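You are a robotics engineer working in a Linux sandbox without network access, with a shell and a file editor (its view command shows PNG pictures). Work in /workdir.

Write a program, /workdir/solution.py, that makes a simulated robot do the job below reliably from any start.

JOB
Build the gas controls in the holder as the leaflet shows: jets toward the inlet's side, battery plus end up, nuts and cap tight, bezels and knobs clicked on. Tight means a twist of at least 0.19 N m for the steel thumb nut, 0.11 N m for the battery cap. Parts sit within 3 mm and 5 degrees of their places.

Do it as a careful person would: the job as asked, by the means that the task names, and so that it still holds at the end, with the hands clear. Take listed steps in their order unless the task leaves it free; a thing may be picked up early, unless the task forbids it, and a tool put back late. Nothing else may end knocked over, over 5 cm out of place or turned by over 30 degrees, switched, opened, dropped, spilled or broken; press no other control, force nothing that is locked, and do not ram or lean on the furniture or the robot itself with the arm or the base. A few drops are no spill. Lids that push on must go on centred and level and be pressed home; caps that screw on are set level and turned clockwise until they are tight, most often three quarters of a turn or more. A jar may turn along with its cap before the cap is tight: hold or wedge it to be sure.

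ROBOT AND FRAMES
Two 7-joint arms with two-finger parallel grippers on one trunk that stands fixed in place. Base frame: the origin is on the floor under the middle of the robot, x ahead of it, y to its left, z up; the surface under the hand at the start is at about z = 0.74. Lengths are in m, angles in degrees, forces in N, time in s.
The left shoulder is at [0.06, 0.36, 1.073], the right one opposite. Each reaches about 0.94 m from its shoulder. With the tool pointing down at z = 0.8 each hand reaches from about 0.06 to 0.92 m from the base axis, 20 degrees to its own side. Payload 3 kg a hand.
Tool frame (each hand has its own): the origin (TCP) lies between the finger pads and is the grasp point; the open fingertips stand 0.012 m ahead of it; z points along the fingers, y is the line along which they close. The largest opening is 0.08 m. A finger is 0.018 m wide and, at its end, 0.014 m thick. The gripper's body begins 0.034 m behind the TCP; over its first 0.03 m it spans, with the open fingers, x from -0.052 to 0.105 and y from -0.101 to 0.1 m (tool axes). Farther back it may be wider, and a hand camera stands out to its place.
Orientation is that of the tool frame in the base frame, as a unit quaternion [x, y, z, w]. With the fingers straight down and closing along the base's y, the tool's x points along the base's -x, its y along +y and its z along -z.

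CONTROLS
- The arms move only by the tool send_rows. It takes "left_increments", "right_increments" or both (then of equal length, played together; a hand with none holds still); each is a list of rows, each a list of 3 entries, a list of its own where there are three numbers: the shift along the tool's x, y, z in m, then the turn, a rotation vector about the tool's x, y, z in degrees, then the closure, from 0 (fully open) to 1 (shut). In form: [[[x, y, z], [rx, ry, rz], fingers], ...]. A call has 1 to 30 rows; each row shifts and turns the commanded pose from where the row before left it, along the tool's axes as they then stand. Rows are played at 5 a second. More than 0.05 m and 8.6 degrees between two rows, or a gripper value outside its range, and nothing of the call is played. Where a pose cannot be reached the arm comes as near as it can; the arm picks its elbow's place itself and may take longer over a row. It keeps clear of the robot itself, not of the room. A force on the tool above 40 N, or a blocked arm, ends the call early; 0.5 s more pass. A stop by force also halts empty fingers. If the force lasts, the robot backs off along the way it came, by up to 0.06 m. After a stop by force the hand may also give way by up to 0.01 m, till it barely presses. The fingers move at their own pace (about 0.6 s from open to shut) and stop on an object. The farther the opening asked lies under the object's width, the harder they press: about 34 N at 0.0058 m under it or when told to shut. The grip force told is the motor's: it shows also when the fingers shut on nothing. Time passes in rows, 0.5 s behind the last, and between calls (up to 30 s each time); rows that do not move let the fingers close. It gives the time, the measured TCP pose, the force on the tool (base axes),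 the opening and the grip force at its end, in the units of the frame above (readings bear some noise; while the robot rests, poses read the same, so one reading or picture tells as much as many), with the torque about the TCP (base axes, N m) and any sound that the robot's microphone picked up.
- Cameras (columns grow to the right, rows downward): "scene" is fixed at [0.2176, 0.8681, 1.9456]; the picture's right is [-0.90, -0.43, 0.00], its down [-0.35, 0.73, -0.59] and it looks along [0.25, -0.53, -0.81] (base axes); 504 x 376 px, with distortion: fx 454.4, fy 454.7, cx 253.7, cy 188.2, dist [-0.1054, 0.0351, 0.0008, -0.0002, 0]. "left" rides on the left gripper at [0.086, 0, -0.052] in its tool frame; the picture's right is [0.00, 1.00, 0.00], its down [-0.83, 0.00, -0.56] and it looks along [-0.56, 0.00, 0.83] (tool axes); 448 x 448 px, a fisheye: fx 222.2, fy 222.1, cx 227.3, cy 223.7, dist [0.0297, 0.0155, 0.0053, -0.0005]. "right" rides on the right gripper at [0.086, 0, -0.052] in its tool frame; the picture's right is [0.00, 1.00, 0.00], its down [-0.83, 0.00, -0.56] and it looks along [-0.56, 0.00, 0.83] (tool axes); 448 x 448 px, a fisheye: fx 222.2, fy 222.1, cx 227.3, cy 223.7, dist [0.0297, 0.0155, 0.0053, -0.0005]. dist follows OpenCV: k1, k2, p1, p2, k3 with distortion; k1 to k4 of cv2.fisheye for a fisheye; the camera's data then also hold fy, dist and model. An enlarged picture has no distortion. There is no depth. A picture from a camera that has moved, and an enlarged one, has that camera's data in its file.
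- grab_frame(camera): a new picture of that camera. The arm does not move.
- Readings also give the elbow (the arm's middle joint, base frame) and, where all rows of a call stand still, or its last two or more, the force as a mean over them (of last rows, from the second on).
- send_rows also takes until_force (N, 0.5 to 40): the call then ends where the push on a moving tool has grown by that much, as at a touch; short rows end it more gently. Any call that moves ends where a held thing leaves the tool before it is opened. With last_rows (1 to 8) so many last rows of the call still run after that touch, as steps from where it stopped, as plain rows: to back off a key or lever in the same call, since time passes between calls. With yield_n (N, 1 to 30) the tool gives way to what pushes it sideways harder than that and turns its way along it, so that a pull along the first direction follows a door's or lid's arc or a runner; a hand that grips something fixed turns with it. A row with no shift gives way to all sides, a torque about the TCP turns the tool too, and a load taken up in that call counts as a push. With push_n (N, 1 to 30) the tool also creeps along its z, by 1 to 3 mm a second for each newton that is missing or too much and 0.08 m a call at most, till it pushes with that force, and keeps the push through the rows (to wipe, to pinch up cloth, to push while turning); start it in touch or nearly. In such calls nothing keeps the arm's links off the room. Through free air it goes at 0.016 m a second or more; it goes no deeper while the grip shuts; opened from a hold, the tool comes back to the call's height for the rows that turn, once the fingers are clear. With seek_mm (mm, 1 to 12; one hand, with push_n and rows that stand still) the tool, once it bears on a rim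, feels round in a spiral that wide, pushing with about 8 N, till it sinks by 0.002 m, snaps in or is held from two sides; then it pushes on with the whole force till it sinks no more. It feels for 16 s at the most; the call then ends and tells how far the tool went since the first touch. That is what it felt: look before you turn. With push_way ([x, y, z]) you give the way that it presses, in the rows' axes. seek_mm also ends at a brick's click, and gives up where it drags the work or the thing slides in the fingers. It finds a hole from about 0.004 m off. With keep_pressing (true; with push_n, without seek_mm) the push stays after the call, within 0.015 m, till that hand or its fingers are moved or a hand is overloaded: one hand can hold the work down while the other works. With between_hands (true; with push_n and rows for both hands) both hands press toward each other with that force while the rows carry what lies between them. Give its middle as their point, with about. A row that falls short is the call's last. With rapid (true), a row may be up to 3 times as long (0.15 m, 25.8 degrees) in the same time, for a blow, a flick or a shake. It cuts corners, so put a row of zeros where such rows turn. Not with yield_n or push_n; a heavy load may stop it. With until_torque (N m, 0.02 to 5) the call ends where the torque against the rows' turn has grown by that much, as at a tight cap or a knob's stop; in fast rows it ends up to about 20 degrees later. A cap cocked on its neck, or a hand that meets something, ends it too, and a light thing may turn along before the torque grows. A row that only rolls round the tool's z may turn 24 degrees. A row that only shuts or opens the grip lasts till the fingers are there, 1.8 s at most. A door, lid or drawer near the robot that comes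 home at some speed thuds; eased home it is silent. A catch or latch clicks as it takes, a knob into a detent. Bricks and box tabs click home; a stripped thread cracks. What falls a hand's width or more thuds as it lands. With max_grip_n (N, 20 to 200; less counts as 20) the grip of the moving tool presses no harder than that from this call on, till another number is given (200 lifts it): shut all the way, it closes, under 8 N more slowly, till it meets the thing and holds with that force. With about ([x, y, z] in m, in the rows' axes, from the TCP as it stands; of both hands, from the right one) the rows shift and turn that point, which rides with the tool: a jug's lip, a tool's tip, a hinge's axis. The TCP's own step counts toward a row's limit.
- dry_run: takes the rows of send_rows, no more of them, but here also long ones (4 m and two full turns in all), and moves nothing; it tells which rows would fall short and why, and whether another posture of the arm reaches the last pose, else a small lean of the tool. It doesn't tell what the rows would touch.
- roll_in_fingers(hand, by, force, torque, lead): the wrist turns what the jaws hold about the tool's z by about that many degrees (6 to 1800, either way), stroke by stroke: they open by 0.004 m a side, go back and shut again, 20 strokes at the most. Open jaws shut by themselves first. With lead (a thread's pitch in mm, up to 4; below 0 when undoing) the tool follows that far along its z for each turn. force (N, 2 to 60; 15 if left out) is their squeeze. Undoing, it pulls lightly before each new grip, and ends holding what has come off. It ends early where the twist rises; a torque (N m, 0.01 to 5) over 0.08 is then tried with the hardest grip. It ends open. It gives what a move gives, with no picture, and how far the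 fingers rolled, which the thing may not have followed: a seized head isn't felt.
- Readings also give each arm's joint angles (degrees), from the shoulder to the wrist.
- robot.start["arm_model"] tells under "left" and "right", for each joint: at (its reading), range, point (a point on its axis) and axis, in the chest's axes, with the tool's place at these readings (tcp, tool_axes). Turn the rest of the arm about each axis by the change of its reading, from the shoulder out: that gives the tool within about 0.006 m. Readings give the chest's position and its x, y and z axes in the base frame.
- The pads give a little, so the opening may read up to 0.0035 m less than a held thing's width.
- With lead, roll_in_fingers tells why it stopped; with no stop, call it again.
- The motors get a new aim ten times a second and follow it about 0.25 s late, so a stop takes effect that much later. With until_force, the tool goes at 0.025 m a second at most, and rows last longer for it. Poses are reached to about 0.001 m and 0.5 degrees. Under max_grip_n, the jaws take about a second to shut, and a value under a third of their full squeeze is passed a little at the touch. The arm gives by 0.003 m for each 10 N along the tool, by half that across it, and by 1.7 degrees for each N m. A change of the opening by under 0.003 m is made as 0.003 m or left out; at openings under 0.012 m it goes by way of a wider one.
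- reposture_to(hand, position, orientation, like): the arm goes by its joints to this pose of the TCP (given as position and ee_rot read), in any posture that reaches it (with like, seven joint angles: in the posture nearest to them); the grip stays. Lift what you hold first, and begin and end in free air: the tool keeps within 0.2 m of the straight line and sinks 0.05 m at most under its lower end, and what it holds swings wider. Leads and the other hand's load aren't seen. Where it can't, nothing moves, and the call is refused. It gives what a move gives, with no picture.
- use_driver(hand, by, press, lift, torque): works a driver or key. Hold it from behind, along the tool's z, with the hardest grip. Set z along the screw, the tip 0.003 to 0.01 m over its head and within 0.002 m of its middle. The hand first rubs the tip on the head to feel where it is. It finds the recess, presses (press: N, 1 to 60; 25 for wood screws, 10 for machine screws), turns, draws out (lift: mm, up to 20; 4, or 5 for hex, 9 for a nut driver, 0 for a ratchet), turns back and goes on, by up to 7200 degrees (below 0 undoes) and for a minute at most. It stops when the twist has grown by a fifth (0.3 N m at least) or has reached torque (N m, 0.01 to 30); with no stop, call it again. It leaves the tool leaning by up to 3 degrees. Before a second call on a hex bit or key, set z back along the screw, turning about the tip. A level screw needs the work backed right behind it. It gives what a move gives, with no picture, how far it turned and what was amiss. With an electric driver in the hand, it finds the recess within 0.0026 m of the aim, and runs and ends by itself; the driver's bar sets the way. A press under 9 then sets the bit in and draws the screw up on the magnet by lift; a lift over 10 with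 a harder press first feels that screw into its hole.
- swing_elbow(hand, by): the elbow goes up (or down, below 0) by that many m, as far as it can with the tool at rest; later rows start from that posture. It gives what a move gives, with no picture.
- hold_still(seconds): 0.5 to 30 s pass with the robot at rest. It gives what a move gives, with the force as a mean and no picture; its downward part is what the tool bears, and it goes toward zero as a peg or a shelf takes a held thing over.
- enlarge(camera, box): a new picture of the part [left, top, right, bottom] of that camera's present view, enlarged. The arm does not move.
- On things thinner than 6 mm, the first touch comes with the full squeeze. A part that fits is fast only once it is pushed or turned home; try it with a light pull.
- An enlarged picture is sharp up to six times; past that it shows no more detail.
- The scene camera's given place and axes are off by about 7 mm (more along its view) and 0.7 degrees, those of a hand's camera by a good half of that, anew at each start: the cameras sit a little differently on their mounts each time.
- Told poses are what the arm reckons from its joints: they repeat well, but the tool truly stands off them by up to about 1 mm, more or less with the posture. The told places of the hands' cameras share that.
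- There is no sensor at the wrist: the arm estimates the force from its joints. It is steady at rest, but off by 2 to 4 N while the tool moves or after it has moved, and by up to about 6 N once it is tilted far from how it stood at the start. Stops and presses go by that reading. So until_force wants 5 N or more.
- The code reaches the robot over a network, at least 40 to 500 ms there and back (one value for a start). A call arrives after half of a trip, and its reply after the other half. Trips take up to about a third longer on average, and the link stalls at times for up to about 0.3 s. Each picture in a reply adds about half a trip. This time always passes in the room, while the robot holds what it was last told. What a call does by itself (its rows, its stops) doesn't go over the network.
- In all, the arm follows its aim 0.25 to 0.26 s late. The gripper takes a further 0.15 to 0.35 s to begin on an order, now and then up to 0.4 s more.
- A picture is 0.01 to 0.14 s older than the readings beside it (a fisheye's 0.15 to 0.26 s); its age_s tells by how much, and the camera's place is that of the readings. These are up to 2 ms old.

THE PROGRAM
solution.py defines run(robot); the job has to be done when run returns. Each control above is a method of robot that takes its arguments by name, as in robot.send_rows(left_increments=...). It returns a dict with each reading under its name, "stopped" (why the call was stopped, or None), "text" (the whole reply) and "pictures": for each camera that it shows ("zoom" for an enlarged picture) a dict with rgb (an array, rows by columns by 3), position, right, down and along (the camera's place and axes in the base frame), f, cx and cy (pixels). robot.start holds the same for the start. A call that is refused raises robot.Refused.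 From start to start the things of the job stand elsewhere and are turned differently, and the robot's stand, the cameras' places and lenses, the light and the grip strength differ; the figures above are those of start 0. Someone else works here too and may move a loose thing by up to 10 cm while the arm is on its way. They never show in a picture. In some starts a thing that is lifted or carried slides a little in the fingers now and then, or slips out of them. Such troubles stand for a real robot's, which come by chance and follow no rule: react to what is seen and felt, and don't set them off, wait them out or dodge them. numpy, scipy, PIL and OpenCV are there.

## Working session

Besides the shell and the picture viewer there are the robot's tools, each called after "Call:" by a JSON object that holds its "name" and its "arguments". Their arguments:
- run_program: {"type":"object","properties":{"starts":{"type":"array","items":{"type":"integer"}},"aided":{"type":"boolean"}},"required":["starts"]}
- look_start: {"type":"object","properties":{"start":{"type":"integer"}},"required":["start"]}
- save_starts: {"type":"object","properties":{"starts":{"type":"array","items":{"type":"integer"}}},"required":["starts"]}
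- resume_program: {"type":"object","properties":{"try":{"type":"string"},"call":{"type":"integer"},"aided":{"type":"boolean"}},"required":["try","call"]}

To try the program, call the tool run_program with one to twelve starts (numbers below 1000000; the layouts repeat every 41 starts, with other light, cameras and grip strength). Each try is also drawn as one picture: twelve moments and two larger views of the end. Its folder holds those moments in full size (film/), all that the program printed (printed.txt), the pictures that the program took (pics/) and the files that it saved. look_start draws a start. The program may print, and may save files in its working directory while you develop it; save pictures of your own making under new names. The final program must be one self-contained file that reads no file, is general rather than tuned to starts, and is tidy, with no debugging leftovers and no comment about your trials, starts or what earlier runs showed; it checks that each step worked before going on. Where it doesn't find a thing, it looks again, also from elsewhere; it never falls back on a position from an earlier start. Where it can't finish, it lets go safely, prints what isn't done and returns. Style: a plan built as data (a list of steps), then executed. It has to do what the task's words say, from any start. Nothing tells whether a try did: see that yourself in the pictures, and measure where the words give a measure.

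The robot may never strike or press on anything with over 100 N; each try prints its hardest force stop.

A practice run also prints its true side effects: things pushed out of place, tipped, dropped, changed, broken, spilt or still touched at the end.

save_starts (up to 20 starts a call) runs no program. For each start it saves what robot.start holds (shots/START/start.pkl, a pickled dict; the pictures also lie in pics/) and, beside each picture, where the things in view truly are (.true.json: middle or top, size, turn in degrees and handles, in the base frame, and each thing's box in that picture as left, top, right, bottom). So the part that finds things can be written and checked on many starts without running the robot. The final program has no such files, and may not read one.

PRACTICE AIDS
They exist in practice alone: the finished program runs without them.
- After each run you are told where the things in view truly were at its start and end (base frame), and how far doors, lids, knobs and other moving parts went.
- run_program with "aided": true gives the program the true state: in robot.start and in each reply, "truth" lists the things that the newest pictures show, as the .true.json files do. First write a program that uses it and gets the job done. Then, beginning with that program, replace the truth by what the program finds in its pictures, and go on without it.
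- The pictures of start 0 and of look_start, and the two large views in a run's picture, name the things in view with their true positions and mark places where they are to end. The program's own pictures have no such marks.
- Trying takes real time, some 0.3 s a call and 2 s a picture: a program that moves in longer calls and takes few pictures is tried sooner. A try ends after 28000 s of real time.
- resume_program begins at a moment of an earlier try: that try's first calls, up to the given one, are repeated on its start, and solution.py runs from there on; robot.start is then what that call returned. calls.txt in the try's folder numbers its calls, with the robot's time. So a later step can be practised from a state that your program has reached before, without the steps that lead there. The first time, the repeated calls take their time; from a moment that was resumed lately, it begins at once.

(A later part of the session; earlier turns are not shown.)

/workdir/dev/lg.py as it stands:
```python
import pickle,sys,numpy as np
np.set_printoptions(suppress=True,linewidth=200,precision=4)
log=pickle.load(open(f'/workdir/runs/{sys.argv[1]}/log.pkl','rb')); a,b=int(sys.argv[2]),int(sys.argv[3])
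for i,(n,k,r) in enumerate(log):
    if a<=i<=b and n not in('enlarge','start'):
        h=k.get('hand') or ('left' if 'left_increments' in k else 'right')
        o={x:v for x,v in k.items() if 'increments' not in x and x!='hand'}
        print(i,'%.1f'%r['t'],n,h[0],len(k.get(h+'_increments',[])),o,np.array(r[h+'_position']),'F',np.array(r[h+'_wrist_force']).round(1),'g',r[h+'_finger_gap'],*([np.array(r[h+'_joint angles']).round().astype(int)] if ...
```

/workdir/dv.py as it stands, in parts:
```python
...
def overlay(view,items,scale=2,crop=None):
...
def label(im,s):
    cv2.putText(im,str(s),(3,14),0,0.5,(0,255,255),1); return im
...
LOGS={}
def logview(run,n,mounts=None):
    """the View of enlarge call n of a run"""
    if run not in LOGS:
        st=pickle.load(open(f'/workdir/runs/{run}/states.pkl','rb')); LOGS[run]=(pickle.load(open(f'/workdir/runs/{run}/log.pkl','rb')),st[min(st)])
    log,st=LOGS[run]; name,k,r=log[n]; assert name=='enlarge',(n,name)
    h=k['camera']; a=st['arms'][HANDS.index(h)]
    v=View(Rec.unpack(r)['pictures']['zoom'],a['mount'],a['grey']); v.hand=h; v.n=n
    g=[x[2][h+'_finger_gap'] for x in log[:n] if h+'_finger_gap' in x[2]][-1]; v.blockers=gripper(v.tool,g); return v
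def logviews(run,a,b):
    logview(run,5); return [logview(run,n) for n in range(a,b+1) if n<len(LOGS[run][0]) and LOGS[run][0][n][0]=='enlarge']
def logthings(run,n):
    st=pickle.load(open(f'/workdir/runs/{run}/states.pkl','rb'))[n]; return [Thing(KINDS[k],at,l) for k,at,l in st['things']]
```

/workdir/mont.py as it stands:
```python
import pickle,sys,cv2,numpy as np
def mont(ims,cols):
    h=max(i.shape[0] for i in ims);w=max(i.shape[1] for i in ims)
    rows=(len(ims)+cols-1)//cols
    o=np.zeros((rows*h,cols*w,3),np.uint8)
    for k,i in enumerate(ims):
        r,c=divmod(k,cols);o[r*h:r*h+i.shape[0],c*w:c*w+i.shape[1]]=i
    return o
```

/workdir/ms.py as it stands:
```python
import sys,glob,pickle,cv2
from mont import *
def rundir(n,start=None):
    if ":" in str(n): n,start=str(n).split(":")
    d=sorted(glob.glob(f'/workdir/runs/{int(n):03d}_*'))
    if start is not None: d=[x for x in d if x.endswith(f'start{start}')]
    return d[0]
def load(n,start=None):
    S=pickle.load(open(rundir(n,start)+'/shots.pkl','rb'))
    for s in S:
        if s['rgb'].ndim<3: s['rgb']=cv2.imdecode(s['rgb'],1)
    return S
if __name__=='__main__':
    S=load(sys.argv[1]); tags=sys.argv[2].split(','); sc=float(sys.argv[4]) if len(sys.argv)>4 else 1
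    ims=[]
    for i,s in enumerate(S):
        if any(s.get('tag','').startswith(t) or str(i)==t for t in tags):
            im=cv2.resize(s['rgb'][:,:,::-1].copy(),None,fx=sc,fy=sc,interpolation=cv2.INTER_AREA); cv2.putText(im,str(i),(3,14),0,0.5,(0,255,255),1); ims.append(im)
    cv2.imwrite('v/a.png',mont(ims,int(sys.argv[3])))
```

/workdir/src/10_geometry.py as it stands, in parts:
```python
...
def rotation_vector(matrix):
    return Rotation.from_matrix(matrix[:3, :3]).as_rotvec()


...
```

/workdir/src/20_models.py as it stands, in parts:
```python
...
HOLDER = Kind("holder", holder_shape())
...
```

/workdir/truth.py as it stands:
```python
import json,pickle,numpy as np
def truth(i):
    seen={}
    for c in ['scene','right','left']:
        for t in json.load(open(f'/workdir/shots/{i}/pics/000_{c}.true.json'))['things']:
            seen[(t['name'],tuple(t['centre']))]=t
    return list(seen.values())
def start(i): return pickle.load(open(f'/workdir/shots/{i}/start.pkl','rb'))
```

```bash
cd /workdir && ./py dev/lg.py 028_start4 300 316 q | cut -c1-170; echo; ./py dev/lg.py 028_start15 46 60 q | cut -c1-170; echo;  ./py dev/lg.py 028_start3 288 298 q | cut -c1-170; echo; ./py dev/lg.py 028_start6 556 563 q | cut -c1-170;./py dev/lg.py 028_start6 676 680 q | cut -c1-170; ./py - <<'E'
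import pickle
for run,ns in (('028_start3',(293,294,295)),('028_start6',(560,561,678))):
    log=pickle.load(open(f'/workdir/runs/{run}/log.pkl','rb'))
    for n in ns: print(n,[l for l in log[n][2]['text'].split('\n') if 'out of reach' in l])
from dv import *
print(start(0)['arm_model']['right']['range'],start(0)['arm_model']['left']['range'])
E
```

```text
301 563.2 send_rows r 10 {'until_force': 9} [ 0.344  -0.0322  0.7658] F [-1.9 -0.1  0.3] g 0.0216 [ 43  32  19 130 -60  63 -16]  
302 564.4 send_rows r 3 {'until_force': 9} [ 0.3448 -0.0354  0.7632] F [-1.1 -0.4  1.2] g 0.0216 [ 43  32  19 130 -60  62 -16]  
303 565.4 send_rows r 2 {'until_force': 9} [ 0.3463 -0.0373  0.7609] F [-0.6 -0.3  2.3] g 0.0216 [ 42  32  18 130 -61  62 -15]  
304 566.4 send_rows r 2 {'until_force': 9} [ 0.3473 -0.0378  0.76  ] F [-1.3 -0.1  1.4] g 0.0216 [ 42  32  18 130 -61  62 -15]  
305 568.3 send_rows r 5 {} [ 0.3472 -0.0385  0.7596] F [-0.3 -0.4  0.9] g 0.0075 [ 43  32  18 130 -61  62 -15]  
306 571.1 send_rows r 11 {} [ 0.3466 -0.0381  0.7994] F [ 0.1 -1.5 -1.5] g 0.0075 [ 42  26  20 133 -58  64 -18]  
307 577.0 send_rows r 26 {} [ 0.3666 -0.1311  0.836 ] F [-1.1 -0.1 -0.8] g 0.0075 [  87   10  -59  158  101   46 -154]  
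309 578.9 send_rows r 4 {} [ 0.3666 -0.1315  0.8168] F [-0.9  0.1 -1.4] g 0.0075 [  85   16  -56  157  106   53 -157]  
310 581.5 send_rows r 13 {'until_force': 6} [ 0.3664 -0.1315  0.805 ] F [-0.4  0.3  1.1] g 0.0075 [  83   20  -54  156  108   55 -158] stopped in row 10 (right hand): the
311 583.5 send_rows r 5 {} [ 0.3664 -0.1315  0.805 ] F [-0.2  0.7  1. ] g 0.0175 [  83   20  -54  156  108   55 -158]  
312 585.4 send_rows r 7 {} [ 0.366  -0.1631  0.8362] F [-0.4  0.7  0.1] g 0.0175 [  84    7  -62  160   96   47 -156]  
313 586.8 send_rows r 4 {} [ 0.366  -0.1631  0.8362] F [-0.5  0.7  0.1] g 0.0175 [  84    7  -62  160   96   47 -156]  
315 588.7 send_rows r 6 {} [ 0.3662 -0.1528  0.9392] F [-0.1 -1.  -0.6] g 0.0175 [  68  -28  -46  167   60   25 -121]  
316 590.0 swing_elbow r 0 {'by': 0.2} [ 0.3661 -0.1529  0.9395] F [-1.   0.1 -0.7] g 0.0175 [  48  -21  -25  166   70   34 -128]  

46 91.0 send_rows l 14 {} [0.8014 0.4886 1.0451] F [ 1.   0.2 -0.2] g 0.08 [-32  48  39  59 -28  82   2]  
47 92.5 swing_elbow l 0 {'by': 0.2} [0.8014 0.4891 1.0456] F [0.5 0.9 0.4] g 0.08 [-17  42  12  60  -8  78  -6]  
48 93.8 send_rows l 4 {} [0.8014 0.4868 1.0471] F [ 1.8 -0.2 -0.6] g 0.08 [-17  42  12  61  -8  78  -6]  
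50 97.2 send_rows l 13 {} [0.7997 0.1865 1.0455] F [0.9 1.4 1. ] g 0.08 [  5  45  14  56 -10  80  17]  
51 98.5 send_rows l 4 {} [0.8015 0.1881 1.0475] F [0.6 0.4 0.9] g 0.08 [  6  45  14  55 -10  81  17]  
53 102.1 send_rows l 14 {} [0.4593 0.1892 1.0215] F [ 1.  -1.4  1.6] g 0.08 [  1  -5  19 130   8  75  16]  
55 105.7 send_rows l 14 {} [0.361  0.5223 1.1012] F [ 0.5  0.  -0.6] g 0.08 [-18 -39  -9 150  -6  69 -23]  
56 107.0 send_rows l 4 {} [0.3604 0.52   1.1   ] F [ 1.4 -0.5  1. ] g 0.08 [-18 -39  -8 150  -6  69 -23]  
57 110.8 send_rows r 16 {} [ 0.4601 -0.113   1.0213] F [-0.6 -2.3 -2.4] g 0.08 [-65 -16  89 123  24  79  13]  
58 111.8 swing_elbow r 0 {'by': 0.2} [ 0.46   -0.113   1.0213] F [ 0.3 -3.2 -3.2] g 0.08 [-65 -10  91 123  18  76  17]  
59 113.1 send_rows r 4 {} [ 0.4599 -0.1127  1.0213] F [ 0.3 -3.6 -2. ] g 0.08 [-64  -9  90 123  18  76  17]  

289 607.8 send_rows l 6 {} [0.4582 0.0123 0.9393] F [0.8 0.9 0.5] g 0.0161 [  20    8   21  131   -4   42 -136]  
291 615.9 send_rows l 28 {} [0.3579 0.5211 1.0979] F [1.5 0.6 1.3] g 0.0161 [-32 -40   3 151   3  68 -31]  
292 617.2 send_rows l 4 {} [0.3608 0.5196 1.0998] F [ 1.5 -0.1  0.8] g 0.0161 [-32 -39   4 151   2  68 -30]  
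293 623.4 send_rows r 30 {} [0.3502 0.2267 0.87  ] F [ 0.  -1.   2.4] g 0.0203 [ 56  34  16 104 -61  54 -46]  
294 624.2 send_rows r 4 {} [0.35   0.2267 0.8704] F [-0.5 -1.1  2.2] g 0.0203 [ 56  34  16 104 -61  54 -46]  
295 624.9 send_rows r 7 {} [0.35   0.2267 0.8704] F [-0.4 -1.   2.3] g 0.0203 [ 56  34  16 104 -61  54 -46]  
296 632.6 send_rows r 30 {} [0.5084 0.27   0.8678] F [0.4 1.  2. ] g 0.0203 [50 56  8 62 -6 62 67]  
297 633.4 send_rows r 1 {} [0.5084 0.27   0.8678] F [0.5 1.1 2. ] g 0.0203 [50 56  8 62 -6 62 67]  

556 1140.8 send_rows r 12 {} [ 0.828  -0.0509  0.8051] F [ 2.2  0.9 -2. ] g 0.022 [27 74 -9 42  5 56 26]  
560 1143.8 send_rows r 5 {} [ 0.8271 -0.0517  0.7946] F [-0.1  1.9 -3.8] g 0.022 [26 79 -9 32  6 62 29]  
561 1144.9 send_rows r 4 {} [ 0.8273 -0.0518  0.7949] F [ 0.1  2.  -3.4] g 0.022 [26 79 -9 32  6 61 29]  
562 1149.4 send_rows r 18 {'until_force': 6} [ 0.8236 -0.0534  0.7751] F [ 0.9  1.3 -3.4] g 0.022 [25 79 -6 35  3 59 30] stopped in row 18 (right hand): the force on the 
563 1151.2 send_rows r 5 {} [ 0.8254 -0.0531  0.7752] F [ 2.1  2.6 -0.2] g 0.0323 [24 81 -6 32  3 60 30]  
677 1549.3 send_rows l 20 {} [0.3586 0.52   1.1003] F [-1.6 -1.4 -0.3] g 0.0346 [ 10 -47 -32 150 -24  74  -6]  
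678 1556.1 send_rows r 30 {} [0.3147 0.2055 0.7778] F [ 0.9  0.1 -2.4] g 0.0384 [ 55  53  28  93 -72  81 -32]  
679 1557.3 send_rows r 3 {} [0.3146 0.2054 0.7778] F [ 1.3  0.2 -2.8] g 0.0384 [ 55  53  28  93 -72  81 -32]  
680 1558.8 send_rows r 4 {} [0.3139 0.2034 0.7724] F [ 1.   0.1 -2.3] g 0.0384 [ 55  54  28  93 -72  81 -32]  
293 ['right hand out of reach, approached as far as the arm can: row 27 (row 27: the arm would meet the other arm; short by 0.028 m and 6.0 degrees)']
294 ['right hand out of reach, approached as far as the arm can: row 1 (row 1: the arm would meet the other arm; short by 0.027 m and 0.0 degrees)']
295 ['right hand out of reach, approached as far as the arm can: row 1 (row 1: the arm would meet the other arm; short by 0.031 m and 3.0 degrees)']
560 ['right hand out of reach, approached as far as the arm can: row 2 (row 2: the arm is stretched; short by 0.008 m and 3.0 degrees)']
561 ['right hand out of reach, approached as far as the arm can: row 1 (row 1: the arm is stretched; short by 0.007 m and 2.0 degrees)']
678 ['right hand out of reach, approached as far as the arm can: row 30 (row 30: the arm would meet the other arm; short by 0.005 m and 0.0 degrees)']
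[[-164.0, 164.0], [-99.0, 99.0], [-164.0, 164.0], [6.0, 174.0], [-164.0, 164.0], [-33.0, 179.0], [-209.0, 119.0]] [[-164.0, 164.0], [-99.0, 99.0], [-164.0, 164.0], [6.0, 174.0], [-164.0, 164.0], [-33.0, 179.0], [-209.0, 119.0]]
```

```bash
cd /workdir && tail -32 runs/028_start16/full.txt | head -22 | cut -c1-220; ./py dev/lg.py 028_start16 872 890 q | cut -c1-150; ./py dev/warn.py 028_start7 | cut -c1-220; cat dev/rec.py
```

```text
    ~~~~~~~~~^^^^^^^^^^^^^^^^^^^^^^^^^^^^^
  File "solution.py", line 1633, in take
    if not self.measure(arm, thing, planned):
           ~~~~~~~~~~~~^^^^^^^^^^^^^^^^^^^^^
  File "solution.py", line 1612, in measure
    views = self.views_from(arm, stops[::-1] if leaving else stops, point, min(thing.shape.radius + 0.012, 0.13))
  File "solution.py", line 1604, in views_from
    self.travel(arm, stop)
    ~~~~~~~~~~~^^^^^^^^^^^
  File "solution.py", line 1457, in travel
    self.travel(other, other.rest)
    ~~~~~~~~~~~^^^^^^^^^^^^^^^^^^^
  File "solution.py", line 1458, in travel
    arm.move(*plan_route(arm, goal, self.others(arm.held and arm.held.thing)))
              ~~~~~~~~~~^^^^^^^^^^^^^^^^^^^^^^^^^^^^^^^^^^^^^^^^^^^^^^^^^^^^^
  File "solution.py", line 1388, in plan_route
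    raise Trouble(f"no clear way for the {arm.hand} hand")
<run_path>.Trouble: no clear way for the right hand

During handling of the above exception, another exception occurred:

Traceback (most recent call last):
872 2212.5 send_rows r 2 {'until_force': 9} [ 0.3784 -0.0374  0.7651] F [-0.7 -1.   0.8] g 0.0546 [  -1   32   37  138   21   27 -128]  
873 2214.6 send_rows r 5 {} [ 0.3781 -0.0371  0.7652] F [-0.7 -0.8  0.7] g 0.037 [  -1   33   37  138   21   26 -129]  
874 2217.5 send_rows r 11 {} [ 0.3776 -0.0374  0.8048] F [-1.1 -1.8 -0.4] g 0.037 [  -4   26   41  140   24   31 -128]  
875 2223.9 send_rows r 28 {} [ 0.4386 -0.0778  0.7921] F [-0.8 -1.4 -1. ] g 0.037 [24 44 12 99 -3 88  8]  
877 2226.2 send_rows r 4 {} [ 0.4393 -0.0774  0.7747] F [-1.8 -2.3 -0.1] g 0.037 [24 47 12 98 -3 87  8]  
878 2229.4 send_rows r 13 {'until_force': 6} [ 0.4394 -0.0773  0.7614] F [-0.8 -1.7  0.7] g 0.0369 [25 48 12 97 -4 86  8] stopped in row 12 (right han
879 2231.5 send_rows r 5 {} [ 0.4394 -0.0773  0.7614] F [-1.  -1.7  1. ] g 0.0499 [25 48 12 97 -4 86  8]  
880 2233.6 send_rows r 7 {} [ 0.4688 -0.0603  0.7894] F [-0.9 -2.2  0.4] g 0.0499 [25 50 12 89 -4 93  8]  
881 2235.1 send_rows r 4 {} [ 0.4689 -0.0603  0.7894] F [-0.8 -2.2  0.4] g 0.0499 [25 50 12 89 -4 93  8]  
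# 028_start7
   [relocate spacer right] 214 TROUBLE ['advance', '<genexpr>', 'relocate', 'take']
   [relocate spacer right] manifold: the spacer has to be taken another way
   [fit manifold right] 267 TROUBLE ['advance', 'fit_in', 'take']
   [fit manifold right] manifold: the manifold has to be taken another way
   [fit valve 1] 310 aim [-2.47 4.53 1.34] mm [0. 0. 0.] deg sup 0.65
   [fit valve 1] 322 load gap 6.1 sup 0.64 d [ 1.13 2.69 -1.37] [ 0.03 0.07 -1.05]
   [fit valve 2] 375 load gap 6.1 sup 0.64 d [ 1.11 2.64 -1.46] [ 0.01 0.06 -0.85]
   [relocate valve left] == 386 relocate valve left cost 16.1 from [0.577 0.644 0.76 ] tilt 90 hold [ 0. 0. 52.] slant 65.0 yaw -130 lean 25 -> [ 0.364 -0.049 0.807] yaw -60 lean 53
   [relocate valve left] 390 TROUBLE ['advance', '<genexpr>', 'relocate', 'take']
   [relocate valve left] valve 3: the valve has to be taken another way
   [relocate valve left] == 390 relocate valve left cost 9.8 from [0.577 0.639 0.754] tilt 90 hold [-5.5 0. 52. ] slant -80.0 yaw 51 lean 10 -> [ 0.361 -0.106 0.757] yaw -69 lean 10
   [relocate valve left] 404 load gap 7.6 sup 0.48 d [0.42 2.4 2.21] [ 0. -4.43 -0.25]
   [relocate valve left] == 412 relocate valve left cost 10.7 from [ 0.363 -0.076 0.752] tilt 89 hold [-5.5 0. 52.1] slant -40.0 yaw -70 lean 49 -> [ 0.35 -0.052 0.806] yaw -120 lean 40
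   [fit valve 3] 448 load gap 6.1 sup 0.60 d [ 1.1 2.68 -0.85] [ 0.01 -0.06 -1.07]
   [fit spacer 1] 463 aim [ 5.69 -1.12 -0.29] mm [0. 0. 0.] deg sup 0.52
   [fit spacer 2] 493 aim [-3.26 -3.7 -0.8 ] mm [0. 0. 0.] deg sup 0.79
   [relocate bezel right] 528 TROUBLE ['advance', 'relocate', 'put_down', 'travel', 'move']
   [relocate bezel right] strip: the right hand did not get there (stopped in row 11 (right hand): the held thing left the tool; the commanded pose is now the measured one)
   [fit strip left] 551 aim [-2.59 4.29 2.77] mm [0. 0. 0.02] deg sup 0.47
   [fit nut 1] 583 aim [-0.66 -0.84 0.15] mm [0. 0. 0.] deg sup 0.36
   [fit nut 1] 602 undo at F [3.1 1.7 1.1] T [-0.38 0.26 -0.01] gap 0.0 ['fingers rolled: 0.0', 'strokes: 0', 'stopped: the jaws are shut, and hold nothing']
   [fit nut 1] 605 TROUBLE ['advance', 'fit_in', 'screw']
   [fit nut 1] nut 1: it does not screw on
   [fit nut 1] 610 measure nut [0.5485 0.3061 0.833 ] tilt 5.3 sup 0.16 like 1.00 [ 5.39 -5.63 -39.96] mm [ -6.57 5.67 179.37] deg
   [fit nut 1] 679 aim [ 0.57 0.09 -0.27] mm [0. 0. 0.] deg sup 0.30
   [fit nut 1] 683 TROUBLE ['advance', 'fit_in', 'take']
   [fit nut 1] nut 1: the nut has to be taken another way
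   [fit nut 1] 687 aim [ 2.67 -0.15 -2.74] mm [0. 0. 0.] deg sup 0.41
   [fit nut 1] 692 TROUBLE ['advance', 'fit_in', 'take']
   [fit nut 1] nut 1: the nut has to be taken another way
   [fit nut 1] 696 aim [1.64 0.11 4.46] mm [0. 0. 0.] deg sup 0.57
   [fit nut 1] nut 2: no nut was found
   relocations 8


import pickle, os, glob, time, traceback, sys
np.set_printoptions(suppress=True, linewidth=200, precision=4)
class Rec:
    """dev: records all replies; can first replay the replies of an earlier try"""
    def __init__(s, robot, replay=None, upto=0):
        s._r = robot; s.log = []; s.Refused = robot.Refused if robot else RuntimeError; s.old = []; s.upto = 0; s.t0 = time.time()
        s.start = robot.start if robot else None; s.states = {}
        if replay:
            s.old = pickle.load(open(replay, 'rb')); s.upto = upto or len(s.old) - 1; s.start = s.unpack(s.old[0][2])
        s.log.append(('start', {}, s.pack(s.start)))
    @staticmethod
    def pack(r):
        r = dict(r); r['pictures'] = {k: {**p, 'rgb': cv2.imencode('.png', p['rgb'])[1]} for k, p in r.get('pictures', {}).items()}; return r
    @staticmethod
    def unpack(r):
        r = dict(r); r['pictures'] = {k: {**p, 'rgb': cv2.imdecode(p['rgb'], 1)} for k, p in r.get('pictures', {}).items()}; return r
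    @property
    def n(s): return len(s.log) - 1
    def __getattr__(s, name):
        def call(**k):
            i = len(s.log)
            if i <= s.upto:
                assert s.old[i][0] == name, f'replay differs at {i}: {s.old[i][0]} vs {name}'
                s.log.append(s.old[i]); return s.unpack(s.old[i][2])
            if s._r is None: raise SystemExit('end of replay')
            r = getattr(s._r, name)(**k); s.log.append((name, k, s.pack(r)))
            return r
        return call
    def mark(s, bench):
        s.states[s.n] = dict(things=[(t.kind.name, t.at.copy(), t.loose) for t in bench.things],
            built={k: bench.things.index(t) for k, t in getattr(bench, 'built', {}).items() if t in bench.things},
            arms=[dict(mount=a.mount, grey=a.grey, aim=a.aim, opening=a.opening, bias=a.bias.copy(), reply={k: v for k, v in a.reply.items() if k != 'pictures'}) for a in bench.arms])
    def save(s, **more):
        if s._r is not None:
            pickle.dump(s.log, open('log.pkl', 'wb')); pickle.dump(s.states, open('states.pkl', 'wb'))
            for k, v in more.items(): pickle.dump(v, open(k + '.pkl', 'wb'))
KINDS = {k.name: k for k in (HOLDER, PEG_BOARD, PLAIN_BOARD, LEAFLET, MANIFOLD, STRIP, *SMALL_PARTS)}
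def restore(robot, run, n, cls=None, offline=False):
    """dev: a bench as it was after call n of a run"""
    d = f'/workdir/runs/{run}/'
    rec = Rec(robot, d + 'log.pkl', n); rec.log = rec.old[:n + 1]
    if offline: rec.upto = len(rec.old) - 1
    states = pickle.load(open(d + 'states.pkl', 'rb')); st = states[n]; rec.states = {k: v for k, v in states.items() if k <= n}
    bench = (cls or Bench)(rec)
    bench.things = [Thing(KINDS[k], at, loose) for k, at, loose in st['things']]; bench.holder = bench.things[0]
    bench.built = {k: bench.things[i] for k, i in st['built'].items()}
    for a, v in zip(bench.arms, st['arms']): a.__dict__.update(v)
    return rec, bench
```

View /workdir/start0/pics/000_scene.png

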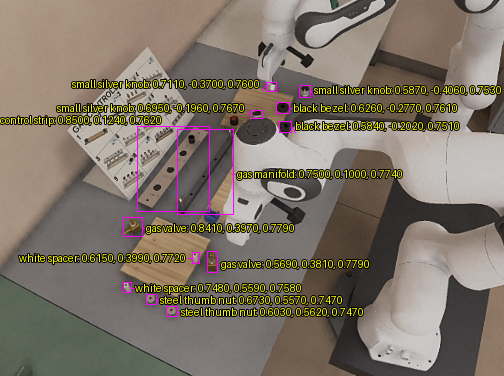

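```bash
cd /workdir && cat src/30_vision.py; ./py - <<'E'
from dv import *
for d in sorted(glob.glob('runs/02[78]_start*')):
    st=pickle.load(open(d+'/states.pkl','rb')); s=st[min(st)]
    print(d[-12:],*[f"{(a['mount'][:3,3]*1000).round(1)} {np.degrees(rotation_vector(a['mount'])).round(2)} b{(a['bias']*1000).round(1)}" for a in s['arms']])
E
head -30 runs/028_start7/full.txt | cut -c1-200
```

```text
# ---------------------------------------------------------------- pictures, and shapes fitted to their edges

# Ranges of brightness and of warmth, both against the table's grey.
PAINTS = {"black": ((0, 0.68), (-0.2, 0.3)), "dark": ((0, 0.95), (-0.2, 0.2)), "steel": ((0.45, 9), (-0.2, 0.42)),
          "white": ((0.6, 9), (-0.15, 0.25)), "wood": ((0.5, 9), (0.11, 0.45)), "brass": ((0, 9), (0.27, 1)),
          "copper": ((0, 9), (0.12, 1)), "red": ((0, 9), (0.35, 1)), "teal": ((0, 9), (-1, -0.06)),
          "blue": ((0.15, 9), (-1, -0.25))}
WIDTHS = (8, 5, 3, 2, 1.2, 0.7, 0.4, 0.25)


def sample(image, uv):
    """The image at the pixels uv (..., 2)."""
    flat = np.asarray(uv, np.float32).reshape(-1, 2)
    count = len(flat)
    grid = np.resize(flat, (count // 1024 + 1, 1024, 2)) if count else np.zeros((1, 1, 2), np.float32)
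    out = cv2.remap(image, grid, None, cv2.INTER_LINEAR, borderMode=cv2.BORDER_REPLICATE)
    return out.reshape(-1, *image.shape[2:])[:count].reshape(*np.shape(uv)[:-1], *image.shape[2:])


class View:
    """An enlarged picture with its camera's pose, the table's colour in it, and the (shape, pose) pairs that block it."""

    def __init__(self, picture, mount=np.eye(4), grey=(110, 110, 110), blockers=()):
        self.rgb = picture["rgb"]
        axes = Rotation.from_matrix(np.array([picture[k] for k in ("right", "down", "along")]).T).as_matrix()
        self.told = pose(picture["position"], axes)
        self.camera = self.told @ mount
        self.f, self.centre = picture["f"], np.array([picture["cx"], picture["cy"]])
        self.grey, self.blockers = np.array(grey), list(blockers)
        self.smooth = cv2.GaussianBlur(self.rgb.astype(np.float32), (0, 0), 1.0)
        self.dx = cv2.Scharr(self.smooth, -1, 1, 0, scale=1 / 32)
        self.dy = cv2.Scharr(self.smooth, -1, 0, 1, scale=1 / 32)
        self.noise = float(np.median(np.linalg.norm(self.dx[::3, ::3], axis=2)))

    @property
    def eye(self):
        return self.camera[:3, 3]

    @property
    def tool(self):
        return self.told @ inverse(CAMERA)

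    @property
    def scale(self):
        """About how many pixels a metre on the table takes."""
        return self.f / (self.eye[2] - TABLE)

    def project(self, points):
        local = (np.asarray(points) - self.eye) @ self.camera[:3, :3]
        return local[..., :2] / np.maximum(local[..., 2:], 1e-3) * self.f + self.centre

    def rays(self, uv):
        flat = (np.asarray(uv, float) - self.centre) / self.f
        return unit(np.concatenate([flat, np.ones_like(flat[..., :1])], -1) @ self.camera[:3, :3].T)

    def on_level(self, uv, z):
        rays = self.rays(uv)
        return self.eye + rays * (z - self.eye[2]) / rays[..., 2:]

    def shows(self, points, blockers=()):
        """Which points lie in the picture, and behind none of its own blockers and none of the things given."""
        uv = self.project(points)
        seen = ((uv > 3) & (uv < np.array(self.rgb.shape[1::-1]) - 4)).all(-1)
        for shape, at, margin in [(*b, 0.7 * MM) for b in self.blockers] + [(t.shape, t.at, -0.5 * MM) for t in blockers]:
            if seen.any():
                back = inverse(at)
                seen[seen] = ~shape.hides(apply(back, points[seen]), apply(back, self.eye), margin)
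        return seen

    def has_paint(self, uv, paint):
        colour = sample(self.smooth, uv) / self.grey
        warmth = (colour[..., 0] - colour[..., 2]) / (colour[..., 0] + colour[..., 2] + 0.05)
        (dim, bright), (cold, warm) = PAINTS[paint]
        return (colour.mean(-1) > dim) & (colour.mean(-1) < bright) & (warmth > cold) & (warmth < warm)

    @cached_property
    def edges(self):
        """The picture's edge pixels, their tangents, and their steepness."""
        xx, xy, yy = (self.dx ** 2).sum(2), (self.dx * self.dy).sum(2), (self.dy ** 2).sum(2)
        steepness = np.sqrt((xx + yy) / 2 + np.hypot((xx - yy) / 2, xy))
        v, u = np.nonzero(steepness > 1.5 * self.noise + 0.7)
        angle = np.arctan2(2 * xy[v, u], xx[v, u] - yy[v, u]) / 2
        uv, normal, here = np.c_[u, v], np.c_[np.cos(angle), np.sin(angle)], steepness[v, u]
        peak = (here > sample(steepness, uv + normal)) & (here >= sample(steepness, uv - normal))
        return uv[peak], normal[peak] @ [[0, 1], [-1, 0]], here[peak] - 1.5 * self.noise

    def outline(self, shape, at, every=1, blockers=()):
        """The shape's visible edge points and their tangents, in the base frame."""
        points, tangents = shape.edges_from(apply(inverse(at), self.eye), every)
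        points, tangents = apply(at, points), tangents @ at[:3, :3].T
        seen = self.shows(points, blockers)
        return points[seen], tangents[seen]

    def normals(self, points, tangents):
        """Pixels, edge normals in the picture, and the pixels along them that a shift of one metre gives."""
        local = (points - self.eye) @ self.camera[:3, :3]
        uv = local[:, :2] / local[:, 2:] * self.f + self.centre
        along = unit(self.project(points + 1e-4 * tangents) - uv)
        normal = np.c_[-along[:, 1], along[:, 0]]
        slope = np.c_[normal, -(normal * local[:, :2]).sum(1) / local[:, 2]] * self.f / local[:, 2:]
        return uv, normal, slope @ self.camera[:3, :3].T

    def nearest_edges(self, uv, normal, sigma):
        """How far along its normal each point is from an edge of the picture, and the trust in that."""
        steps = np.arange(-np.ceil(2.5 * sigma) - 1, np.ceil(2.5 * sigma) + 2)
        line = uv[:, None] + steps[:, None] * normal[:, None]
        dx, dy = sample(self.dx, line), sample(self.dy, line)
        nx, ny = normal[:, :1, None].astype(np.float32), normal[:, 1:, None].astype(np.float32)
        across = np.sqrt(((dx * nx + dy * ny) ** 2).sum(2))
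        aslant = ((dy * nx - dx * ny) ** 2).sum(2)[:, 1:-1]
        before, here, after = across[:, :-2], across[:, 1:-1], across[:, 2:]
        peak = (here > before) & (here >= after)
        where = steps[1:-1] + np.where(peak, (after - before) / (2 * (2 * here - before - after) + 1e-6), 0)
        clear = np.maximum(here - 1.5 * self.noise, 0)
        weight = peak * clear / (clear + 2.0) * (here ** 2 / (here ** 2 + aslant + 1e-6)) ** 4
        weight = weight * np.exp(-0.5 * (where / sigma) ** 2)
        total = weight.sum(1)
        return (weight * where).sum(1) / (total + 1e-9), np.minimum(total, weight.max(1) * 1.5)

    def misfit(self, points, tangents, width):
        """For edge points: the way in which the picture can move each, how far it would (m), and the trust in that."""
        uv, normal, slope = self.normals(points, tangents)
        scale = np.median(np.linalg.norm(slope, axis=1))
        offset, weight = self.nearest_edges(uv, normal, max(width * MM * scale, 1.0))
        return slope / scale, offset / scale, weight


def nudge(step):
    """A small shift and turn, given as six numbers."""
    return pose(step[:3], cv2.Rodrigues(np.array(step[3:], float))[0])


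def fit(shape, at, views, widths, free=EVERY_WAY, blockers=(), axes=np.eye(3), every=1):
    """Move a shape till its edges lie on those of the pictures; widths tells how far to look (mm), stage by stage.

    free lists the shifts (0 to 2) and turns (3 to 5) that may change, along the given axes.
    Gives the pose, and the share of the edges that were found.
    """
    free, support = list(free), 0.0
    damping = np.array([1.0] * 3 + [min(shape.radius, 0.015) ** 2] * 3)[free] * 0.002
    for width in widths:
        back = inverse(at)
        outlines = [(view, *view.outline(shape, at, every * (1 + (width > 1)), blockers)) for view in views]
        outlines = [(view, apply(back, p), t @ back[:3, :3].T) for view, p, t in outlines if len(p)]
        if not outlines:
            return at, 0.0
        for _ in range(3):
            centre = apply(at, shape.middle)
            points = [apply(at, p) for _, p, _ in outlines]
            misfits = [view.misfit(p, t @ at[:3, :3].T, width) for p, (view, _, t) in zip(points, outlines)]
            ways, offsets, weights = map(np.concatenate, zip(*misfits))
            rows = np.c_[ways @ axes, np.cross(np.vstack(points) - centre, ways) @ axes][:, free]
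            step = np.zeros(6)
            step[free] = np.linalg.solve(rows.T * weights @ rows + np.diag(damping * (weights.sum() + 1)),
                                         rows.T * weights @ offsets)
            at = about(centre, nudge([*axes @ step[:3], *axes @ step[3:]])) @ at
            support = float(weights.mean())
    return at, support


def refit(shape, at, views, free=EVERY_WAY, blockers=(), axes=np.eye(3), widest=3):
    """Fit a shape that is about in place to close pictures: the best of fits that look ever farther for its edges."""
    fits = []
    for widths in (WIDTHS[first:] for first, width in enumerate(WIDTHS[:-1]) if width <= widest):
        shifted, _ = fit(shape, at, views, widths[:2], [way for way in free if way in SHIFTS], blockers, axes)
        fits.append(fit(shape, shifted, views, widths[len(widths) > 3:], free, blockers, axes))
    return max(fits, key=lambda found: found[1])


def fit_mount(shape, at, views):
    """How a camera sits on its mount, from pictures of a level, fixed shape. Gives that, the pose and the support."""
    mount, support = np.eye(4), 0.0
    for width in np.repeat((4, 3, 2, 1.5, 1, 0.7, 0.5, 0.35, 0.25), 3):
        rows, offsets, weights = [], [], []
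        for view in views:
            view.camera = view.told @ mount
            points, tangents = view.outline(shape, at)
            if len(points):
                ways, offset, weight = view.misfit(points, tangents, width)
                axes = view.camera[:3, :3]
                rows.append(np.c_[ways, np.cross(points - at[:3, 3], ways)[:, 2],
                                  -ways @ axes, -np.cross(points - view.eye, ways) @ axes])
                offsets.append(offset)
                weights.append(weight)
        if not rows:
            break
        rows, offsets, weights = np.vstack(rows), np.concatenate(offsets), np.concatenate(weights)
        damping = np.diag([1, 1, 1, 0.01, 1, 1, 1, 0.04, 0.04, 0.04])
        step = np.linalg.solve(rows.T * weights @ rows + damping, rows.T * weights @ offsets)
        at = about(at[:3, 3], nudge([*step[:3], 0, 0, step[3]])) @ at
        mount, support = mount @ nudge(step[4:]), float(weights.mean())
    return mount, at, support


def likeness(shape, at, views, blockers=()):
    """How well the pictures' colours agree with the shape's paints, from 0 to 1."""
    agree = {}
    for view in views:
        eye = apply(inverse(at), view.eye)
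        seen = ((unit(eye - shape.dabs) * shape.facing).sum(1) > 0.3) & ~shape.hides(shape.dabs, eye)
        seen[seen] = view.shows(apply(at, shape.dabs[seen]), blockers)
        for paint in np.unique(shape.paints[seen]):
            uv = view.project(apply(at, shape.dabs[seen & (shape.paints == paint)]))
            agree.setdefault(paint, []).extend(view.has_paint(uv, paint))
    weights = [min(len(dabs), 25) for dabs in agree.values()]
    return float(np.average([np.mean(dabs) for dabs in agree.values()], weights=weights)) if agree else 0.0
/027_start14 [-0.3 -4.7  2. ] [-0.31  0.1  -0.08] b[0.1 0.  0.2] [ 1.7  4.  -1.8] [ 0.45 -0.16  0.28] b[ 0.3  0.8 -0.2]
/027_start24 [ 0.5 -1.5  3.1] [-0.18  0.56 -0.27] b[ 0.3 -0.2  0.2] [-0.9 -1.4 -3.9] [-0.59 -0.23 -0.25] b[-0.   0.6 -0. ]
/027_start27 [-6.8 -1.7 -3.1] [-0.26 -0.1   0.06] b[0.3 0.3 0.2] [ 2.1  2.  -6.2] [-0.38 -0.26  0.31] b[-0.9  0.4  0. ]
s/027_start8 [-1.5 -5.1  4.1] [0.2  0.27 0.14] b[-0.3 -0.   0.1] [ 5.2 -1.8  2. ] [-0.31 -0.22 -0.14] b[-0.2 -0.5 -0.1]
s/028_start0 [ 1.9 -2.1 -1.8] [ 0.1   0.05 -0.17] b[-0.2  0.3  0.2] [0.5 3.5 0.8] [-0.13 -0.27 -0.14] b[ 0.1 -0.6 -0. ]
/028_start11 [-1.5  2.5  0.1] [ 0.42 -0.25 -0.16] b[0.1 0.2 0.1] [ 2.2 -2.9 -6.5] [-0.06 -0.04  0.36] b[-0.7  0.4  0.1]
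/028_start12 [ 0.9  4.6 -5.2] [0.31 0.   0.03] b[-0.1 -0.3  0.3] [2.9 3.8 2.6] [ 0.16 -0.26 -0.01] b[ 0.9 -0.5 -0.1]
/028_start13 [-2.1 -1.3 -4. ] [ 0.12  0.51 -0.01] b[ 0.  -0.2  0.1] [ 2.9 -4.2  9.2] [-0.05  0.18 -0.37] b[ 0.6  0.2 -0.1]
/028_start15 [ 3.4 -0.3 -4.9] [-0.21 -0.26  0.14] b[-0.   0.5  0. ] [ 3.1  2.7 -0. ] [ 0.05  0.22 -0.22] b[-0.8  0.1 -0. ]
/028_start16 [-2.2 -2.8  6.3] [0.26 0.06 0.3 ] b[-0.  -0.2  0.1] [ 1.6  4.  -4.8] [ 0.11 -0.02  0.2 ] b[ 0.8  0.2 -0.2]
s/028_start2 [ 1.2 -0.1 -6.8] [ 0.01 -0.41  0.5 ] b[-0.3 -0.2  0.2] [ 0.4 -1.9 -8.2] [0.37 0.07 0.28] b[ 0.4 -0.8  0. ]
s/028_start3 [-1.   2.1 -0. ] [ 0.13  0.18 -0.09] b[-0.3 -0.   0.1] [-4.8 -1.5  2.6] [-0.36 -0.13 -0.28] b[ 0.2 -0.4 -0.1]
s/028_start4 [-1.5  1.1  8. ] [ 0.16 -0.2   0.17] b[-0.   0.3  0.1] [ 2.2 -2.6 -0.2] [-0.21 -0.09 -0.23] b[-0.7 -0.1 -0.1]
s/028_start6 [-0.9 -0.1 -5. ] [-0.58 -0.32 -0.51] b[0.3 0.3 0.2] [0.9 4.9 2.5] [ 0.11 -0.67 -0.13] b[-0.7  0.5 -0.2]
s/028_start7 [-0.8  0.8 -8.7] [-0.2  -0.35 -0.22] b[0.2 0.3 0. ] [-1.   6.5 -7.9] [ 0.04 -0.14  0.12] b[-2.1  0.6 -1. ]
s/028_start9 [ 2.9 -2.6 -7. ] [ 0.07 -0.07  0.01] b[-0.  -0.2  0.2] [-0.6  1.3  5.8] [-0.34  0.31  0.29] b[ 0.7  0.5 -0. ]
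missing []
holder [0.538  0.1376 0.7604] tilt 0 yaw -90
strip [0.7266 0.1388 0.7615] tilt 0 yaw -91
board with pegs [0.6087 0.4752 0.7532] tilt 0 yaw -90
plain board [ 0.6024 -0.1838  0.7462] tilt 0 yaw -88
leaflet [0.9395 0.1588 0.8717] tilt 0 yaw -96
manifold [0.6374 0.1718 0.7732] tilt 0 yaw -86
spacer [0.571  0.6572 0.7645] tilt 0 yaw 4
valve [0.7309 0.6077 0.781 ] tilt 0 yaw -97
valve [0.747  0.3558 0.7735] tilt 40 yaw -132
spacer [0.5306 0.2124 0.7777] tilt 0 yaw 5
nut [0.4917 0.3646 0.7552] tilt 0 yaw -114
nut [0.4899 0.4274 0.7545] tilt 0 yaw 168
bezel [ 0.4425 -0.1347  0.7473] tilt 0 yaw -0
bezel [0.5212 0.0981 0.7594] tilt 0 yaw -2
bezel [ 0.559  -0.0712  0.7616] tilt 0 yaw 121
knob [ 0.7006 -0.088   0.7675] tilt 0 yaw 124
battery [ 0.7938 -0.1307  0.7653] tilt 0 yaw 0
knob [ 0.6251 -0.2069  0.7675] tilt 0 yaw 164
knob [ 0.5358 -0.2529  0.7678] tilt 0 yaw 39
cap [ 0.5127 -0.3513  0.7537] tilt 0 yaw -0
valve [0.5771 0.644  0.7603] tilt 90 yaw 150
MARK 209 t 752
== 209 relocate spacer right cost 0.0 from [0.531 0.212 0.778] tilt 0 hold [ 0.  0. 25.] slant 0.0 yaw 50 lean 0 -> [0.358 0.177 0.765] yaw 60 lean 0
214 measure spacer [0.5285 0.208  0.769 ] tilt 0.1 sup 0.80 like 0.90 [-2.4  -4.25 -8.71] mm [-0.1  -0.09  1.76] deg
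214 TROUBLE ['advance', '<genexpr>', 'relocate', 'take']
manifold: the spacer has to be taken another way
MARK 214 t 833
== 214 relocate spacer right cost 0.0 from [0.529 0.208 0.769] tilt 0 hold [ 0.  0. 25.] slant 0.0 yaw 50 lean 0 -> [0.358 0.177 0.765] yaw 60 lean 0
219 measure spacer [0.5282 0.208  0.7697] tilt 0.1 sup 0.78 like 0.90 [-0.32 -0.01  0.67] mm [-0.07 -0.09 -0.38] deg
```

```bash
cd /workdir && for r in 028_start7 028_start9 028_start6 028_start13; do grep -m1 ^holder runs/$r/full.txt; done; ./py - <<'E'
from dv import *
run='028_start7'
logview(run,5); log,st=LOGS[run]
print([(n,k['camera'][0]) for n,(nm,k,r) in enumerate(log[:60]) if nm=='enlarge'])
H=logthings(run,209)[0]
print(H.at)
vs=logviews(run,1,45)
ims=[label(overlay(v,[(HOLDER.shape,H.at)],1),f'{v.n}{v.hand[0]}') for v in vs]
print([i.shape for i in ims])
cv2.imwrite('v/a.png',np.vstack([np.hstack([cv2.resize(i,(300,300)) for i in (ims+[ims[0]*0]*6)[k:k+6]]) for k in range(0,len(ims),6)]))
print([ (t['name'],t.get('middle')) for t in truth(7)][:20] if isinstance(truth(7),list) else truth(7))
E
```

```text
holder [0.538  0.1376 0.7604] tilt 0 yaw -90
holder [0.54   0.1374 0.7612] tilt 0 yaw -90
holder [0.6397 0.0382 0.7608] tilt 0 yaw -90
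holder [0.539  0.0372 0.76  ] tilt 0 yaw -90
[(3, 'l'), (5, 'l'), (7, 'l'), (9, 'l'), (11, 'l'), (13, 'l'), (15, 'l'), (17, 'l'), (19, 'l'), (22, 'r'), (24, 'r'), (26, 'r'), (28, 'r'), (30, 'r'), (32, 'r'), (34, 'r'), (38, 'r'), (41, 'l'), (43, 'l'), (45, 'l'), (49, 'l'), (54, 'r'), (58, 'r')]
[[ 0.0007  1.      0.      0.538 ]
 [-1.      0.0007  0.      0.1376]
 [ 0.      0.      1.      0.7392]
 [ 0.      0.      0.      1.    ]]
[(448, 448, 3), (448, 448, 3), (448, 448, 3), (448, 448, 3), (448, 448, 3), (448, 448, 3), (448, 448, 3), (448, 448, 3), (448, 448, 3), (448, 448, 3), (448, 448, 3), (448, 448, 3), (448, 448, 3), (448, 448, 3), (448, 448, 3), (448, 448, 3), (448, 448, 3), (448, 448, 3), (448, 448, 3), (448, 448, 3)]
[('gas manifold', None), ('control strip', None), ('gas valve', None), ('gas valve', None), ('gas valve', None), ('white spacer', None), ('white spacer', None), ('teal battery', None), ('black bezel', None), ('small silver knob', None), ('black bezel', None), ('small silver knob', None), ('black bezel', None), ('small silver knob', None), ('steel thumb nut', None), ('steel thumb nut', None)]
```

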